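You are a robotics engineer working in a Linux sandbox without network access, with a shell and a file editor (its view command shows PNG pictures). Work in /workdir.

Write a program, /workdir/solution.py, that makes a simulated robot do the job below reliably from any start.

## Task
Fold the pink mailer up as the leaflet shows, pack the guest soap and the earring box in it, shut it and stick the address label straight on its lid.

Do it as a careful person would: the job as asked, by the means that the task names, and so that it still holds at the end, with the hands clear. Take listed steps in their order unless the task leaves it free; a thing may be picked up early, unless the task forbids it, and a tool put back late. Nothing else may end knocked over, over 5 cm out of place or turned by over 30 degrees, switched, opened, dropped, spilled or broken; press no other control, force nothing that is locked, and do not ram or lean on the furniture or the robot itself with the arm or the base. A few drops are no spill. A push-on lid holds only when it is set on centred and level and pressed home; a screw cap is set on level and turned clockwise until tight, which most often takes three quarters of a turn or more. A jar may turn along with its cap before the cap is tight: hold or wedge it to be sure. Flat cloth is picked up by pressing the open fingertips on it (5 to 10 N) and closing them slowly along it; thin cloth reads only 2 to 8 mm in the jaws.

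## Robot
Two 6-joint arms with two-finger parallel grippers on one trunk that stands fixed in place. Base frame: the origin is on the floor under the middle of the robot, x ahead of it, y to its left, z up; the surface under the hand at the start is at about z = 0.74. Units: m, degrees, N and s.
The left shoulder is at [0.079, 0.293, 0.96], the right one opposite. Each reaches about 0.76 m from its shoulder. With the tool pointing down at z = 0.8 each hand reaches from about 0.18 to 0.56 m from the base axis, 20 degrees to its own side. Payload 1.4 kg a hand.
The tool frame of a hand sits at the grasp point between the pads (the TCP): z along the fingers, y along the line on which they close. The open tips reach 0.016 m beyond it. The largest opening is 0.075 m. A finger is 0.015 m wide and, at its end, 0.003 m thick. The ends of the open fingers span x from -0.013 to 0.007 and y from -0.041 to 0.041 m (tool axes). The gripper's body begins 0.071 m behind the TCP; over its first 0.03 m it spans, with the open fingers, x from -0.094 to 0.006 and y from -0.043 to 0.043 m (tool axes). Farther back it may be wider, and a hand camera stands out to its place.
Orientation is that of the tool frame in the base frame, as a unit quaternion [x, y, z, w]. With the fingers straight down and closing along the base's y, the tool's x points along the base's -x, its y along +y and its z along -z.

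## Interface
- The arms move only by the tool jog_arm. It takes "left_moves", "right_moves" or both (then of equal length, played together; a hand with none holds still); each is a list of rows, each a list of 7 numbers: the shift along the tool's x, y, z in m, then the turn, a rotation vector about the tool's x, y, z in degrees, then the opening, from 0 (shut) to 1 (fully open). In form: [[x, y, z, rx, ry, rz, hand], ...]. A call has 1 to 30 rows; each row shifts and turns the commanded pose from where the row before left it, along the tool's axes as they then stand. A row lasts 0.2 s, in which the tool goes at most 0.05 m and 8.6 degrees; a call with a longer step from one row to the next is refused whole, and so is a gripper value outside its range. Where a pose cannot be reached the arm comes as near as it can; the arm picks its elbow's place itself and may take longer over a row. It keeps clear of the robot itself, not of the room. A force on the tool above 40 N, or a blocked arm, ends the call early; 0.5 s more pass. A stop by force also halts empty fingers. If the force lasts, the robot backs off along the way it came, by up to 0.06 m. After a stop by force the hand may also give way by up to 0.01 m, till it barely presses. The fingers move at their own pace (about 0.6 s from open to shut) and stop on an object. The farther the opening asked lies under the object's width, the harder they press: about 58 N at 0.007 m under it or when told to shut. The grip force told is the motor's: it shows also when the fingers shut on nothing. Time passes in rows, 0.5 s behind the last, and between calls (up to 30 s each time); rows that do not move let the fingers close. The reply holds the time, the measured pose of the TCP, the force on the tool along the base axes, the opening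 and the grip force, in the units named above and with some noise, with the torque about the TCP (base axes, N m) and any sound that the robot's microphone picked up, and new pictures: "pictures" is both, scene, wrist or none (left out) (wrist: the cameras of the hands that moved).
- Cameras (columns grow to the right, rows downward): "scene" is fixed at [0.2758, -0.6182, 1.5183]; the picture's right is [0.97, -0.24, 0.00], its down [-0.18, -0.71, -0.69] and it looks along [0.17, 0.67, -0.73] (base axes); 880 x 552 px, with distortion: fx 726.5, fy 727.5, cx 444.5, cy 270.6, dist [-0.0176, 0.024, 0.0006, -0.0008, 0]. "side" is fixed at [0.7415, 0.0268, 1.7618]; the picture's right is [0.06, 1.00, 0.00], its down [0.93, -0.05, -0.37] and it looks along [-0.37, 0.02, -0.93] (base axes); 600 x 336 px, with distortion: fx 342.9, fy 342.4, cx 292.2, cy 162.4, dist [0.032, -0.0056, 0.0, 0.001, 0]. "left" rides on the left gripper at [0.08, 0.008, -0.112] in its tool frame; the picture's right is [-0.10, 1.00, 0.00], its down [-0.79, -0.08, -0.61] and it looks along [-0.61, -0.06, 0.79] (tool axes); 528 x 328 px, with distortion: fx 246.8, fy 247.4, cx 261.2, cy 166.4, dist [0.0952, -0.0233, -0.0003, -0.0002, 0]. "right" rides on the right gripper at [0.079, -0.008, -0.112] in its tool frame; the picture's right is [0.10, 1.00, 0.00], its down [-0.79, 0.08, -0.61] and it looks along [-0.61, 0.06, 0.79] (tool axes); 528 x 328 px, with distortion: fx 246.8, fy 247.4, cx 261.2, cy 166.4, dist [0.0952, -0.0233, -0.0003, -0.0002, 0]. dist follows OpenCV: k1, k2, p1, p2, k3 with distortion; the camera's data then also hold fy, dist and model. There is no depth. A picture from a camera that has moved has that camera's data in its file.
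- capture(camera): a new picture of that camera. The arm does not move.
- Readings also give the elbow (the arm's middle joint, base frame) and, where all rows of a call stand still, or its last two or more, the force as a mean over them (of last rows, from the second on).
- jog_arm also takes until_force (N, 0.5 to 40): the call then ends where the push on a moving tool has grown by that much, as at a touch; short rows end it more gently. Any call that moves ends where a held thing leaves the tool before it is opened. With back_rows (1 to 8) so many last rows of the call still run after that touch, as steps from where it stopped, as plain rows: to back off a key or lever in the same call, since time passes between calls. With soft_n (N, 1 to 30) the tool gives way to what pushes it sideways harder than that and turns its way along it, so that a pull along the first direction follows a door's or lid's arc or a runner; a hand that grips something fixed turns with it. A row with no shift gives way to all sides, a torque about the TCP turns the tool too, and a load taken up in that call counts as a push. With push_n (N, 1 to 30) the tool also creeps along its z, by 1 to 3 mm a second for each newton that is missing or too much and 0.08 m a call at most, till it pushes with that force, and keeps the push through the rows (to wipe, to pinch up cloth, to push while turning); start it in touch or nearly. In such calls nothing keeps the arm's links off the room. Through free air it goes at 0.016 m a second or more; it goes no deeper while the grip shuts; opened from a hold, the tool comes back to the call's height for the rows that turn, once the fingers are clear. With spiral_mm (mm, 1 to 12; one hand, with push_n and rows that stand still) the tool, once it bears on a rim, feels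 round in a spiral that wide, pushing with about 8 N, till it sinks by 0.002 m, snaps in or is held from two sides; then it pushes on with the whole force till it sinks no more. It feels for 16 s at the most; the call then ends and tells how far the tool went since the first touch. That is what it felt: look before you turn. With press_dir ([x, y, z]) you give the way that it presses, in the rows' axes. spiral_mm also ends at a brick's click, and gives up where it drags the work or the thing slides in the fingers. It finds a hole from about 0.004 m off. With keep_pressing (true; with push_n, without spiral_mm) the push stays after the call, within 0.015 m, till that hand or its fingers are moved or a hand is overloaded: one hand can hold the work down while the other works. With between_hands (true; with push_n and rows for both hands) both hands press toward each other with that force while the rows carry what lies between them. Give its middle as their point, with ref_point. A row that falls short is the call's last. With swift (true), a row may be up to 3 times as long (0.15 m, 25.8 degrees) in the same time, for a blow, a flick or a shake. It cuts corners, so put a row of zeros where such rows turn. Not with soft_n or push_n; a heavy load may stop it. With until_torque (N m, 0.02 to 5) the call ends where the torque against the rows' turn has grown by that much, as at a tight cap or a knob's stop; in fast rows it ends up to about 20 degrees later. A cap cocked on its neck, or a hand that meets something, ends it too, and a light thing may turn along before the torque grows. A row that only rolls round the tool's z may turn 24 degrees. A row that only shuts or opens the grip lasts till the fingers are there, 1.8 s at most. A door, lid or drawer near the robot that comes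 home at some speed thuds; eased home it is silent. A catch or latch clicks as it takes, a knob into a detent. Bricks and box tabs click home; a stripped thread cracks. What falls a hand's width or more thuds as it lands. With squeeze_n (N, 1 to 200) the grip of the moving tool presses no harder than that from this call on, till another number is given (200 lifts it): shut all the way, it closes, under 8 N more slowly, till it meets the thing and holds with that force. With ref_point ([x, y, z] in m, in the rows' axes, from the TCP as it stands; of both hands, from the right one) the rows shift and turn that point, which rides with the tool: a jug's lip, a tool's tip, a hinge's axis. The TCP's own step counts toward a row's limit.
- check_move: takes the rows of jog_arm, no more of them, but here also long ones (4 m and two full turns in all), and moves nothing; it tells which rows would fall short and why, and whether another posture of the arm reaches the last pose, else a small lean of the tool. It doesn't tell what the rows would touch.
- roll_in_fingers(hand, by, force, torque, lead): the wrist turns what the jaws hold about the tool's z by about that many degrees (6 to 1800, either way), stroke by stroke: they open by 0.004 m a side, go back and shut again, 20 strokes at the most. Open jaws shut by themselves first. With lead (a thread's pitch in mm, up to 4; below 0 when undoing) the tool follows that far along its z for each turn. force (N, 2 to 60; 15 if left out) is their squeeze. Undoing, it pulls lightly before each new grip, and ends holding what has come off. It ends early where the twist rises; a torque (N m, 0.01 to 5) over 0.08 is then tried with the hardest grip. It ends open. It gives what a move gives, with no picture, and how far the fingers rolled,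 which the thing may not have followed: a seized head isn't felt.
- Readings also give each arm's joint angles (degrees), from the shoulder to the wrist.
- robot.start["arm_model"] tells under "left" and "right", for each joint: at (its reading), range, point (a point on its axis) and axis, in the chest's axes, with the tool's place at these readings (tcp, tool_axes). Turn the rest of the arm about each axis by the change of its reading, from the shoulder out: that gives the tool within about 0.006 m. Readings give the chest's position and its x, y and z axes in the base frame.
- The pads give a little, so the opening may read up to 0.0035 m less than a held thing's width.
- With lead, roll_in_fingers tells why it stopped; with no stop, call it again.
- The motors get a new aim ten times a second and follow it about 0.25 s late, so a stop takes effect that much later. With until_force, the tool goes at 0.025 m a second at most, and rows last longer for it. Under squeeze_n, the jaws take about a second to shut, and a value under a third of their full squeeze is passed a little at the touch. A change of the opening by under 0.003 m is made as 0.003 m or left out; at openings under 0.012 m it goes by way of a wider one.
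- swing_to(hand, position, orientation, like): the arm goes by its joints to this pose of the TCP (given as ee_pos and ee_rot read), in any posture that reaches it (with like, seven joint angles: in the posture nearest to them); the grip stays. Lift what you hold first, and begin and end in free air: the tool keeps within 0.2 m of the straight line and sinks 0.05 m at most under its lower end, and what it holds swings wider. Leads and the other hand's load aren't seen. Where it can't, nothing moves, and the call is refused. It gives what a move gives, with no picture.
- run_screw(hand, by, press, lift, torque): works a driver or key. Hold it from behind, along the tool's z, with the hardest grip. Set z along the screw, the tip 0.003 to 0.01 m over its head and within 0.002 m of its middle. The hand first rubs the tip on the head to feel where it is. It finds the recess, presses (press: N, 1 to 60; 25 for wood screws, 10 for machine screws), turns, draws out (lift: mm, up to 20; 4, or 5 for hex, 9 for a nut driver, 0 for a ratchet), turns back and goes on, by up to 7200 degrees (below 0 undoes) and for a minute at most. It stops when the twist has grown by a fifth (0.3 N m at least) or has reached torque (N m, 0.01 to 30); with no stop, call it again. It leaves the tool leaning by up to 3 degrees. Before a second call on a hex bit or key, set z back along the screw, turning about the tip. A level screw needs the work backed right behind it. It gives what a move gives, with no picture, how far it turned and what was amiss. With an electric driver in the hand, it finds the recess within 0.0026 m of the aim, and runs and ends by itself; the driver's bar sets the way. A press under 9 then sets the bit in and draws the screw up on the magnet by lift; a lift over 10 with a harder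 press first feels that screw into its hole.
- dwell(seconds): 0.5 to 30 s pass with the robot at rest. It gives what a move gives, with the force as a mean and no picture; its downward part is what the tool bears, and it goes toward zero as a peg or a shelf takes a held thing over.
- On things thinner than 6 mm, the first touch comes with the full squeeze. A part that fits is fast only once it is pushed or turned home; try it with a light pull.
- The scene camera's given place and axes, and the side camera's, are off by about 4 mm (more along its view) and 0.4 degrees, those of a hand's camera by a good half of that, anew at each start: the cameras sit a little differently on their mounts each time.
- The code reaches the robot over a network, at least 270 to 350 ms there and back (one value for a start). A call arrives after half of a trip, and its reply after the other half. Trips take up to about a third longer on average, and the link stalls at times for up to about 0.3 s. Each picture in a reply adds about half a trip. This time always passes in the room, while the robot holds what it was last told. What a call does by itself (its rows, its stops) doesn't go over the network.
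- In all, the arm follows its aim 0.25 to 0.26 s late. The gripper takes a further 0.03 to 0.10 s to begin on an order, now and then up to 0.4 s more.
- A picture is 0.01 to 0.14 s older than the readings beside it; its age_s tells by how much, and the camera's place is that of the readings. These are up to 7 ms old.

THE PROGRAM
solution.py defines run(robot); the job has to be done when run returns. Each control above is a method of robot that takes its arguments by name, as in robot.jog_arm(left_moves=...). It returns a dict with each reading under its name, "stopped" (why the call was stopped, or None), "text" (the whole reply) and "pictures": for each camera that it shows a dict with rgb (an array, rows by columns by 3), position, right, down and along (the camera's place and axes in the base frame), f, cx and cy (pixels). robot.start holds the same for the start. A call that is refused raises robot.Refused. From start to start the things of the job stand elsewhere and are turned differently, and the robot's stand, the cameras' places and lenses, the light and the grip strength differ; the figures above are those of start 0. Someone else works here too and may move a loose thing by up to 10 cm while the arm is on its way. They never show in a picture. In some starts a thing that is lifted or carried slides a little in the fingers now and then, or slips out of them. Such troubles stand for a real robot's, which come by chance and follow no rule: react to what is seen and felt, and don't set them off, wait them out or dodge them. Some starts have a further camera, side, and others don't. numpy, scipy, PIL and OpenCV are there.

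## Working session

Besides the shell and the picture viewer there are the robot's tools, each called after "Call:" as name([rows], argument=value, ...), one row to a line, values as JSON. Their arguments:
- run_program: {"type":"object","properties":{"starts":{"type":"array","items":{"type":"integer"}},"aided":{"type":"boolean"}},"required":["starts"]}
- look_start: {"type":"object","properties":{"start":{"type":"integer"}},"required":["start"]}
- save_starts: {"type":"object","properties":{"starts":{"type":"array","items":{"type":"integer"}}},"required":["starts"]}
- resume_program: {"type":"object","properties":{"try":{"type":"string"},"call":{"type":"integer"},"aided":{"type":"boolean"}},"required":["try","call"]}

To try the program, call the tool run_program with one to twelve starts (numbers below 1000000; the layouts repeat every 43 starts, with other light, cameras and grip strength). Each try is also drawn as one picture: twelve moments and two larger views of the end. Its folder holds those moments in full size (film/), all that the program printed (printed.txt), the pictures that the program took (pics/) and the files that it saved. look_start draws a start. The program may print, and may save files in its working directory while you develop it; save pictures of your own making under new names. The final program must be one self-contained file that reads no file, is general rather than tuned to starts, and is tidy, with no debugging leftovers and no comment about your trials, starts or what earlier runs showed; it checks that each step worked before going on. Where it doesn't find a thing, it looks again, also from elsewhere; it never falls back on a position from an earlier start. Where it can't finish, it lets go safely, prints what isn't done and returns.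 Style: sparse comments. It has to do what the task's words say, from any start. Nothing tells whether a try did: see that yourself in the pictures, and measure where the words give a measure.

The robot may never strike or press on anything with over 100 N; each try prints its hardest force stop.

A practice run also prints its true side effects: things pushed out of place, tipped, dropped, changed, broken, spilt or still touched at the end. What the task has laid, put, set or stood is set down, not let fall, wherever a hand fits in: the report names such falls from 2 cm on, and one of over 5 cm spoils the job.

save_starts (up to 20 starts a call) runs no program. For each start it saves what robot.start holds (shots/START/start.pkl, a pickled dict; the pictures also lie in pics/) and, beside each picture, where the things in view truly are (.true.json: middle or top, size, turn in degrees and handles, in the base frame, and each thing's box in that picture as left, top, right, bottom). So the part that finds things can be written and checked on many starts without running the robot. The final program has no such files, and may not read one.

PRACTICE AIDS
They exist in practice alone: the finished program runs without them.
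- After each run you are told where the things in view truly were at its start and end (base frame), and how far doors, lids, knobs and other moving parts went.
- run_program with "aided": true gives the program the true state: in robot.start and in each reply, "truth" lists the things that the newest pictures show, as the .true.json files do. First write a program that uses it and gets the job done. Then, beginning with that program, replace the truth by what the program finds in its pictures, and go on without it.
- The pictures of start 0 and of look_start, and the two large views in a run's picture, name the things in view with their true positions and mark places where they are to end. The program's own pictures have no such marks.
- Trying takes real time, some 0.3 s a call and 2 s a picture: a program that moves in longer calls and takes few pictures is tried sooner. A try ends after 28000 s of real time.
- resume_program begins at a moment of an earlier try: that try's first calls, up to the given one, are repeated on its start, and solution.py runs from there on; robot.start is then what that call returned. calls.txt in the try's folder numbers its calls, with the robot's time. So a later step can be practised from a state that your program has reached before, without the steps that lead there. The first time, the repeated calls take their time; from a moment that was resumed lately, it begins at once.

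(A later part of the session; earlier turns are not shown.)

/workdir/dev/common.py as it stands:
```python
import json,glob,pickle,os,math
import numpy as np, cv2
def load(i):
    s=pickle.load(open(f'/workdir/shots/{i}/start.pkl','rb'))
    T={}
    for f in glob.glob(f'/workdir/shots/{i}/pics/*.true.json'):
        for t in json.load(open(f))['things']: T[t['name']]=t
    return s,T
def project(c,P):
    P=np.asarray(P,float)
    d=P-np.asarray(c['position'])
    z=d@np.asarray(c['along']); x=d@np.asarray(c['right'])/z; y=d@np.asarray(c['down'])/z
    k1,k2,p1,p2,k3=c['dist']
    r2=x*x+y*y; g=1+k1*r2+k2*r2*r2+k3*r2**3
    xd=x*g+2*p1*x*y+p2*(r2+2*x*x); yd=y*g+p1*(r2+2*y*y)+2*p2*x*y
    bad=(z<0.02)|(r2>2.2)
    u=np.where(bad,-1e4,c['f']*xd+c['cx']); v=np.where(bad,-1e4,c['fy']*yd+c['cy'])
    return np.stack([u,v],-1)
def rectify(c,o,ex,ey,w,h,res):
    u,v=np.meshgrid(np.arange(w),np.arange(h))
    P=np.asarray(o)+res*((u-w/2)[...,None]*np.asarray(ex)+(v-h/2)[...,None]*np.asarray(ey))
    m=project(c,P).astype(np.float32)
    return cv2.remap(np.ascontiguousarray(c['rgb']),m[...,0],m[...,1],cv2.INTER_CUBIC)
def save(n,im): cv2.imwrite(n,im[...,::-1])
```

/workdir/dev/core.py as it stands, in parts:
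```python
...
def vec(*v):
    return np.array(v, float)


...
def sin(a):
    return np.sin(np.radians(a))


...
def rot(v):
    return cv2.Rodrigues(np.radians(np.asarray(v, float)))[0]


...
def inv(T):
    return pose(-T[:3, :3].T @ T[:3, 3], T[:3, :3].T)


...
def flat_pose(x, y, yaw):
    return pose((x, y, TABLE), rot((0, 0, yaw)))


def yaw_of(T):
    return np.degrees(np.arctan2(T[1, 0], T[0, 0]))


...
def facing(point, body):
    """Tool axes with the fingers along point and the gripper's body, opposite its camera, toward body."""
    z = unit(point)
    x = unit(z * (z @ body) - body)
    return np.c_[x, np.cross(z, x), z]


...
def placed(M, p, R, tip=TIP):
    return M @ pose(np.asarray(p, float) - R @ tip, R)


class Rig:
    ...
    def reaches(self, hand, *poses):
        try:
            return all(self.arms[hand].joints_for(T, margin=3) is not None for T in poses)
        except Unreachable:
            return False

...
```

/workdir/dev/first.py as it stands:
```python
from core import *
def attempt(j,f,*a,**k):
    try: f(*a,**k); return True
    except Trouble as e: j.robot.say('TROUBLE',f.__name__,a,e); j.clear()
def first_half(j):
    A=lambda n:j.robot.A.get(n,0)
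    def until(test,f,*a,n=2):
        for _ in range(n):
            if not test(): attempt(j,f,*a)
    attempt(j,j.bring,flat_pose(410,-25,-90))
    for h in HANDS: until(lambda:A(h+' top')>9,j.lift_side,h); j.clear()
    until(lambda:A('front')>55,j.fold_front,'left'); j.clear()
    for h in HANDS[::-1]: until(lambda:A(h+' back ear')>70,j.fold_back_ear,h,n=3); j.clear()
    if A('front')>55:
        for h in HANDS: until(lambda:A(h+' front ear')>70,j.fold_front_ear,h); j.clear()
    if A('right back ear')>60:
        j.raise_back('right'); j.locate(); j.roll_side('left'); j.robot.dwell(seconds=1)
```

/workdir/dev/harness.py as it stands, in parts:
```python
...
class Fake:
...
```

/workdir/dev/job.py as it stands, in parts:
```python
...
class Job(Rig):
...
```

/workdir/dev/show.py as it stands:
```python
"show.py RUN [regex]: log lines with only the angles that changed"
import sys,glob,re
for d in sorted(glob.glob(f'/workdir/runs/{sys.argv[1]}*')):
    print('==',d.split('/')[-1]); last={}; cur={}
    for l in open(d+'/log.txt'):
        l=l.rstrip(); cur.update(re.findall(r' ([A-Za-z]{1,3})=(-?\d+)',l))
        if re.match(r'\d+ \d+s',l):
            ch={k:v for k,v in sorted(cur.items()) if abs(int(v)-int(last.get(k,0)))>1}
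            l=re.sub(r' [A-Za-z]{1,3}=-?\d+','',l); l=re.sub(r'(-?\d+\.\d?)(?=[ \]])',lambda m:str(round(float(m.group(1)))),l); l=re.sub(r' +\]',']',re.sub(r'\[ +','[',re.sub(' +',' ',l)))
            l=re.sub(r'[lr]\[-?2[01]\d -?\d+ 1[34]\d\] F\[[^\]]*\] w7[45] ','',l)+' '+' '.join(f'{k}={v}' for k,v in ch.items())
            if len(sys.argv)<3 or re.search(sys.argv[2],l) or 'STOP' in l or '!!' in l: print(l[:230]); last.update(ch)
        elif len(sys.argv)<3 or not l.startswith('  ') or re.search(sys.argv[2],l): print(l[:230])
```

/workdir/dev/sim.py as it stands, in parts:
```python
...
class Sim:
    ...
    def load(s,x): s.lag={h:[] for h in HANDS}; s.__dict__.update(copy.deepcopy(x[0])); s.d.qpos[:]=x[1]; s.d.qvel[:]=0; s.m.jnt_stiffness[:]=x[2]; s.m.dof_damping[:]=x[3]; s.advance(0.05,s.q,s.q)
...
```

```bash
cd /workdir; cat runs/030_start20/solution.py; cat solution.py; ls runs
```

```text
import sys; sys.path.insert(0,'/workdir/dev')
from harness import *
from job import *
from first import *
RES=None
class J(Aided,Job): pass
rim=panel_rim([(-45,-33),(45,-33),(45,33),(-45,33)],3); rim[:,0,2]=0
def grip(turn,pitch,side): return rot(-X*pitch)@rot(Z*turn)@facing(Y,side*X)
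def script(j):
    turn,pitch,sense,piv={20:(0,15,1,0),4:(0,24,-1,0),38:(20,25,1,35),33:(30,22,-1,-35)}[startno()]
    j.find_blank(); j.calibrate(); j.lock(); M0=j.M; b0=j.bias
    t=j.robot.O.get('address label') or common.load(startno())[1]['address label']
    j.M=j.bias@flat_pose(1000*t['centre'][0],1000*t['centre'][1],t['yaw'])
    j.run(Stroke(j,'right',upright(Y,25),gap=OPEN).arrive((0,-30,130),130),pictures='wrist')
    if not isinstance(j.robot.rb,Fake):
        v=j.view('right'); v.T=j.camera('right',v); v.pink=v.log.min(2); v.dark=-9
        T,_,good=v.fit(inv(v.T)@j.M@pose((0,0,75.3)),rim,(22,12,6,3,3),[15]*3+[2]*3); P=v.T@T
        M=pose(P[:3,3]-Z*75,rot(Z*yaw_of(P))); j.bias=M@inv(j.M)@j.bias; j.M=M
    R=grip(turn,pitch,1); p=vec(-6*sin(turn),-20,75+10*sin(pitch)); z=R[:,2]
    st=Stroke(j,'right',R,gap=24).arrive(p-35*z*(1,1,0),150).to(p,step=8); j.run(st,pictures='wrist')
    j.run(st.to(p+0.6*(p-st.reached())).wait(1),pictures='wrist')
    j.run(st.to(gap=0).wait(2),pictures='wrist')
    go=lambda s,c='wrist':j.run(s.wait(1),pictures=c)
    p0=st.p; top=0
    for a in range(4,30,3):
        T=about(vec(piv,0,75),Y*sense*a)
        try: go(st.to(at(T,p0),T[:3,:3]@R))
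        except Unreachable: j.robot.say('   no roll',a); break
        m=j.M[:3,:3].T@np.array(j.reply['right_moment']); j.robot.say('   roll',a,np.round(100*m))
        if top>0.5 and abs(m[1])<0.5*top: break
        top=max(top,abs(m[1]))
    go(st.to(p0+Z*22,R)); go(st.by(vec(0,-10,25)))
    j.bias=b0; R=grip(turn,max(22,pitch),1); p=p*(1,1,0)+Z*3
    for yaw in (-45,-30,-60,-15,-75,0,-90):
        j.M=flat_pose(M0[0,3],M0[1,3],yaw-turn)
        if j.reaches('right',*[placed(j.M,p+d,R) for d in (Z*45,Z*0,Z*130,-70*R[:,2]*(1,1,0),-70*R[:,2]*(1,1,0)+Z*60)]): break
    else: j.robot.say('no yaw'); print('no yaw')
    j.robot.say('   yaw',yaw)
    st=Stroke(j,'right',R).arrive(p+Z*45,130); j.run(st,pictures='wrist')
    for h in (28,16,8): go(st.to(p+Z*h,step=6))
    pin=j.pin('left',(-28,22),6,lean=30,tilt=0,heading=-30); j.run(pin,st.wait(1),pictures='wrist')
    go(st.to(gap=8).by(Z*3))
    for d in (12,25,30): go(st.by(-d*R[:,2]*(1,1,0),step=6))
    j.run(st.by(Z*60,step=25),pictures='wrist')
    j.run(pin.to().by(Z*60,step=20),pictures='wrist')
    j.clear(); j.robot.capture(camera='scene')
def run(robot): runjob(robot,J,script,RES)
import sys; sys.path.insert(0,'/workdir/dev')
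from harness import *
from job import *
from first import *
RES=('038_start4',17)
class J(Aided,Job): pass
class Done(Exception): pass
def script(j):
    j.robot.O.setdefault('label feeder',dict(centre=[.591,-.267,.777],yaw=-104,tilt=0)); j.robot.O.setdefault('address label',dict(centre=[.543,-.255,.82],yaw=-104,tilt=0))
    st=j.here('right'); p0,R=st.p,st.R
    def go(s,tag,**k):
        try: j.run(s.wait(1),pictures='wrist',**k)
        except Blocked as e: pass
        j.robot.say('   ',tag,np.round(100*j.M[:3,:3].T@np.array(j.reply['right_moment'])))
        t=j.robot.O['address label']; f=j.robot.O.get('label feeder')
        if f and (abs(t['tilt']-f['tilt'])>4 or abs(np.linalg.norm(np.subtract(t['centre'],f['centre'])[:2])-0.05)>0.005 and f['tilt']<3): raise Done
    try:
        T0=j.aim['right']; tip=at(j.tool('right'),TIP)
        L=pickle.loads(pickle.load(open('/workdir/runs/038_start4/states.pkl','rb'))[18])['aim']['right']
        for k in range(1,9):
            st.path=[blend(T0,L,k/8)]; st.gaps=[0]; j.run(st,pictures='wrist')
            j.robot.say('   ',k,np.round(100*j.M[:3,:3].T@np.array(j.reply['right_moment'])),j.reply['right_grasp_force'])
        j.robot.dwell(seconds=1)
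    except Done: j.robot.say('released')
def run(robot): runjob(robot,J,script,RES)
004_start20
005_start1
006_start20
006_start4
007_start20
008_start20
009_start20
010_start20
011_start20
012_start20
013_start20
014_start20
015_start20
016_start20
017_start20
018_start106
018_start149
018_start192
018_start20
018_start235
018_start63
019_start0
019_start18
019_start20
019_start38
019_start61
019_start63
020_start18
020_start20
020_start38
020_start63
021_start18
021_start20
021_start61
021_start63
022_start13
022_start18
022_start20
022_start33
022_start38
023_start18
023_start20
023_start33
023_start38
024_start18
024_start20
024_start33
024_start38
025_start13
025_start18
025_start20
025_start4
026_start18
027_start18
028_start20
028_start33
028_start38
028_start4
029_start106
029_start149
029_start192
029_start20
029_start235
029_start63
030_start20
030_start33
030_start38
030_start4
031_start4
032_start4
033_start4
034_start4
035_start4
036_start4
037_start4
038_start4
039_start4
040_start4
zz
```

```bash
cd /workdir; python3 dev/show.py 025_start18 'raise|take_back|roll' | tail -22; python3 dev/show.py 027 | tail -22; cat > /tmp/lay.py <<'E'
import sys; sys.path.insert(0,'/workdir/dev')
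from harness import *
W=flat_pose(410,-25,-90)
for n in (20,18,38,33,4,13,0,6,1,25):
    s,T=common.load(n); out=[n]
    for k in ('pink mailer','guest soap','earring box','label feeder','address label'):
        if k in T:
            t=T[k]; d=inv(W)@flat_pose(1000*t['centre'][0],1000*t['centre'][1],t['yaw']); out.append(f"{k.split()[1]}({d[0,3]:.0f},{d[1,3]:.0f},{yaw_of(d):.0f})")
    print(*out,[k for k in T if 'mailer' not in k and k not in('guest soap','earring box','label feeder','address label')])
E
python3 /tmp/lay.py
```

```text
== 025_start18
98 268s take_back_ear:303 l[-88 90 32] F[2 4 4] w2 M(-13,1,2,t10) B=10 F=83 LBE=90 LFE=94 LI=6 LT=15 LW=2 RBE=92 RFE=96 RI=13 RT=9
99 276s raise_back:316 l[-91 55 44] F[2 4 1] w2 M(-13,-5,2) B=42 LW=0
100 277s raise_back:316 l[-91 51 44] F[0 3 1] w2 M(-14,-7,2) B=46
101 282s take_back_ear:303 r[88 58 49] F[3 -4 2] w2 M(-13,-1,2) RBE=90
102 284s raise_back:319 l[-87 18 75] F[2 3 -2] w36 M(-13,-1,2) 
103 290s raise_back:321 r[88 23 41] F[0 -6 19] w2 M(-13,0,3) B=89
104 294s roll_side:327 l[-238 -7 8] F[0 -1 2] w0 M(-12,-0,2) 
105 299s roll_side:331 l[-81 -9 55] F[-2 -3 3] w54 M(-11,-2,3) LBE=93 LI=17 LT=64 LW=90 RBE=92
106 303s roll_side:334 l[-82 2 36] F[0 -1 1] w26 M(-9,15,-5) STOP row 12 (left hand): the held thing left the tool; the commanded LBE=90 LFE=92 LI=65 LT=90 RBE=86
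107 305s roll_side:335 l[-86 2 34] F[-3 -3 5] w17 M(-9,15,-5) LI=89 LT=78
108 308s roll_side:336 l[-90 -7 87] F[1 0 -3] w27 M(-11,12,-3) LFE=89 LI=50 LT=55 LW=66 LWg=17 RBE=88
wall 1037
== 027_start18
104 294s roll_side:336 l[-238 2 8] F[0 -1 3] w0 M(-12,-0,2) B=89 F=83 LI=6 LT=15 RBE=90 RFE=96 RI=13 RT=9
105 300s roll_side:340 l[-78 4 56] F[-3 -3 4] w66 M(-11,-1,3) LBE=92 LFE=94 LI=18 LT=62 LW=90
106 305s roll_side:343 l[-75 7 20] F[-1 -2 2] w35 M(-10,-1,3) LFE=90 LI=62 LT=90 RBE=92
107 308s roll_side:344 l[-88 7 19] F[4 2 1] w8 M(-9,-1,3) LBE=90 LI=111 LT=69
108 310s seat:13 l[-88 7 19] F[3 3 1] w9 M(-9,-1,3) 
  grip 23.1
109 311s seat:13 l[-88 7 19] F[4 2 1] w9 M(-9,-1,3) 
  grip 12.2
110 313s seat:16 l[-88 6 18] F[1 1 8] w9 M(-9,-1,3) 
111 315s seat:16 l[-89 4 15] F[2 1 13] w9 M(-9,-1,3) LI=102 LT=78
112 317s seat:16 l[-90 1 10] F[2 5 13] w9 M(-9,-1,3) LI=100 LT=80
113 318s seat:18 l[-87 6 15] F[1 2 0] w9 M(-9,-1,3) 
114 320s seat:20 l[-101 4 14] F[11 7 0] w10 M(-23,-3,3) LI=102 LT=78 RBE=89
115 322s seat:20 l[-107 4 14] F[11 1 6] w14 M(-30,-4,3) F=88 LI=104 LT=75 RBE=87
116 324s seat:20 l[-95 5 19] F[-4 -4 1] w8 M(-19,-1,3,t2) LI=102 LT=79 RBE=90 RW=2
117 326s seat:20 l[-88 6 21] F[-11 -3 8] w9 M(-11,2,3,t2) LI=100 LT=81 RBE=93
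118 328s script:25 l[-93 5 18] F[5 3 -3] w16 M(-11,1,4,t1) 
119 330s script:26 l[-97 2 18] F[1 0 -2] w34 M(-11,1,4,t1) 
wall 278
20 mailer(-70,28,4) soap(-245,269,141) box(-331,-35,13) label(215,200,26) []
18 mailer(-9,-49,-6) soap(-231,181,96) box(-280,-79,-17) label(422,4,-33) []
38 mailer(43,-4,-14) soap(-363,70,116) box(-211,-58,77) label(386,56,-14) []
33 mailer(-6,44,-18) soap(-171,208,-128) box(-288,24,91) label(434,5,9) []
4 mailer(-82,58,-15) soap(-414,140,-125) box(-321,-6,-23) label(230,133,-14) []
13 mailer(-77,-59,-22) soap(-434,56,-160) box(-227,197,-103) label(227,113,-28) []
0 mailer(35,-24,20) soap(-300,-43,109) box(-404,-105,-154) label(210,126,25) []
6 mailer(-45,50,24) soap(-423,135,-133) box(-352,24,81) feeder(317,46,22) label(335,-1,22) []
1 mailer(-8,-125,-12) soap(-258,164,-95) box(-386,21,-105) label(310,-32,-33) []
25 mailer(-120,-118,2) soap(-307,39,76) box(-429,-17,110) label(248,126,-35) []
```

```bash
cd /workdir; cat > /tmp/lab.py <<'E'
import sys; sys.path.insert(0,'/workdir/dev')
from harness import *
from job import *
def grip(turn,pitch,side): return rot(-X*pitch)@rot(Z*turn)@facing(Y,side*X)
f=Fake(20); j=Job(f)
for n in range(43):
    s,T=common.load(n); t=T.get('address label')
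    if t is None:
        for m in (n+43,n+86):
            if os.path.exists(f'/workdir/shots/{m}'): t=t or common.load(m)[1].get('address label')
    if t is None: print(n,'?'); continue
    L=flat_pose(1000*t['centre'][0],1000*t['centre'][1],t['yaw']); out=[]
    for side in (1,-1):
      for turn in (0,15,-15,30,-30,45,-45,60):
        for pitch in (15,22,30,38,46,54):
            R=grip(turn,pitch,side); p=vec(0,-20,75+10*sin(pitch)); z=R[:,2]
            P=[placed(L,p,rot(Y*a)@R) for a in (0,20,-20)]+[placed(L,p-35*z*(1,1,0),R),placed(L,p+(0,-15,50),R)]
            if j.reaches('right',*P): out.append(f'{"+-"[side<0]}{turn}:{pitch}'); break
    print(n,np.round(L[:2,3]),round(t['yaw']),*out)
E
python3 /tmp/lab.py
```

```text
0 [ 536. -235.] -65 +0:15 +15:15 +-15:30 +30:15 +-30:30 +45:30 +-45:38 -0:22 --15:30 --30:30 --45:46
1 [ 378. -335.] -123 +15:54 +30:54 +45:54 -0:22 -15:54 --15:15 --30:22
2 [ 377. -407.] -60 +0:15 +15:15 +-15:22
3 [ 454. -205.] -116 -0:15 -15:30 --15:15 -30:46 -45:54
4 [ 543. -255.] -104 +0:46 +15:30 +30:30 +45:46 -0:15 -15:22 --15:15 -30:30 --30:15 -45:38 -60:54
5 [ 526. -151.] -92 +0:46 +15:30 +30:30 +45:46 -0:15 -15:22 --15:15 -30:30 --30:15 -45:38 -60:54
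6 [ 409. -360.] -68 +0:15 +15:15 +-15:38 +30:22 +-30:54 +-45:54 --30:54
7 [ 463. -277.] -122 -0:15 -15:30 --15:15 -30:46 --30:30 -45:54
8 [ 271. -424.] -118 +15:54 +30:30 +45:22 +60:54 --15:54 --30:46 --45:22
9 [ 555. -334.] -77 +0:15 +15:15 +-15:22 +30:15 +-30:30 +45:30 +-45:38 -0:22 -15:54 --15:30 --30:30 --45:46
10 [ 471. -454.] -63 +0:15 +15:15 +-15:15 +-30:38 +-45:54
11 [ 579. -393.] -94 +0:15 +15:15 +-15:22 +30:15 +-30:22 +45:30 +-45:30 -0:22 -15:22 --15:22 -30:38 --30:22 --45:30
12 [ 367. -392.] -88 +0:38 +15:15 +-15:54 +30:22 +-30:54 +45:38 +-45:54 -0:54 --15:54 --30:46 --45:46
13 [ 523. -252.] -118 -0:15 -15:22 --15:15 -30:38 --30:22 -45:46
14 [ 365. -405.] -56 +0:15 +15:22 +-15:22
15 [ 310. -460.] -62 +0:15 +15:30 +-15:15
16 [ 356. -455.] -99 +0:38 +15:22 +-15:46 +30:22 +-30:54 +45:38 +-45:46 -0:46 --15:54 --30:46 --45:46
17 [ 422. -277.] -107 +0:46 +15:46 +30:46 +45:46 +60:54 -0:22 -15:38 --15:15 -30:46 --30:22 -45:46 -60:54
18 [ 414. -447.] -123 +0:38 +15:38 +-15:30 +30:38 +45:38 +60:54 -0:30 -15:38 --15:22 -30:38 --30:22 -45:38 --45:30
19 [ 528. -346.] -56 +0:15 +15:15 +-15:22 +-30:38 +-45:46
20 [ 610. -240.] -64 +0:15 +15:15 +-15:15 +30:15 +-30:22 +-45:30 -0:15 --15:22 --30:22 --45:54
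21 [ 596. -430.] -76 +0:15 +15:15 +-15:15 +30:15 +-30:22 +-45:38
22 [ 513. -212.] -98 +0:38 +15:30 +30:38 +45:46 -0:15 -15:30 --15:15 -30:38 --30:15 -45:38 -60:54
23 [ 511. -209.] -68 +0:22 +15:22 +-15:30 +30:22 +-30:30 +45:22 +-45:38 -0:30 -15:30 --15:30 --30:30 --45:38
24 [ 423. -399.] -107 +0:38 +15:30 +-15:38 +30:30 +-30:30 +45:30 -0:38 -15:38 --15:30 -30:38 --30:30 --45:30
25 [ 536. -273.] -125 -0:15 -15:22 --15:15 -30:38 -45:46
26 [ 416. -362.] -65 +0:15 +15:15 +-15:30 +30:30 +-30:46
27 [ 452. -251.] -107 +15:38 +30:46 +45:46 -0:22 -15:30 --15:15 -30:46 --30:22 -45:46
28 [ 372. -416.] -95 +0:38 +15:22 +-15:46 +30:22 +-30:54 +45:30 +-45:46 -0:46 --15:46 --30:38 --45:38
29 [ 429. -306.] -84 +0:30 +15:30 +-15:46 +30:22 +-30:38 +45:30 -0:38 -15:38 --15:38 --30:38 --45:38
30 [ 305. -491.] -66 +0:15 +15:38 +-15:15 +-30:38
31 [ 417. -363.] -122 +0:46 +15:46 +30:46 +45:46 +60:54 -0:22 -15:38 --15:15 -30:46 --30:22 -45:54 -60:54
32 [ 568. -314.] -115 +15:46 +30:46 -0:15 -15:22 --15:15 -30:30 --30:15 -45:38 -60:54
33 [ 415. -459.] -81 +0:15 +15:15 +-15:30 +30:22 +-30:46 +-45:54
34 [ 377. -353.] -105 +0:54 +15:46 +-15:46 +30:30 +45:30 +60:54 -0:46 -15:54 --15:30 -30:46 --30:22 --45:30
35 [ 523. -294.] -83 +0:22 +15:22 +-15:30 +30:22 +-30:30 +45:30 +-45:38 -0:22 -15:22 --15:30 -30:46 --30:30 --45:30
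36 [ 464. -361.] -124 +15:46 +30:46 +45:54 -0:22 -15:30 --15:15 -30:38 --30:22 -45:46
37 [ 575. -396.] -116 +0:22 +15:22 +-15:54 +30:30 +45:46 -0:15 -15:22 --15:15 -30:30 --30:15 -45:38 --45:30 -60:46
38 [ 466. -411.] -104 +0:30 +15:30 +-15:30 +30:30 +-30:30 +45:30 -0:30 -15:30 --15:30 -30:30 --30:30 --45:30
39 [ 414. -450.] -90 +0:22 +15:15 +-15:38 +30:22 +-30:46 +-45:46 -0:54 --15:38 --30:46 --45:46
40 [ 473. -288.] -75 +0:22 +15:22 +-15:30 +30:22 +-30:38 +45:30 +-45:46 -0:30 -15:46 --15:38 --30:38 --45:38
41 [ 441. -350.] -90 +0:30 +15:22 +-15:38 +30:22 +-30:38 +45:30 +-45:38 -0:38 -15:30 --15:38 --30:38 --45:38
42 [ 496. -242.] -108 +15:54 +30:46 -0:15 -15:30 --15:15 -30:38 --30:22 -45:46
```

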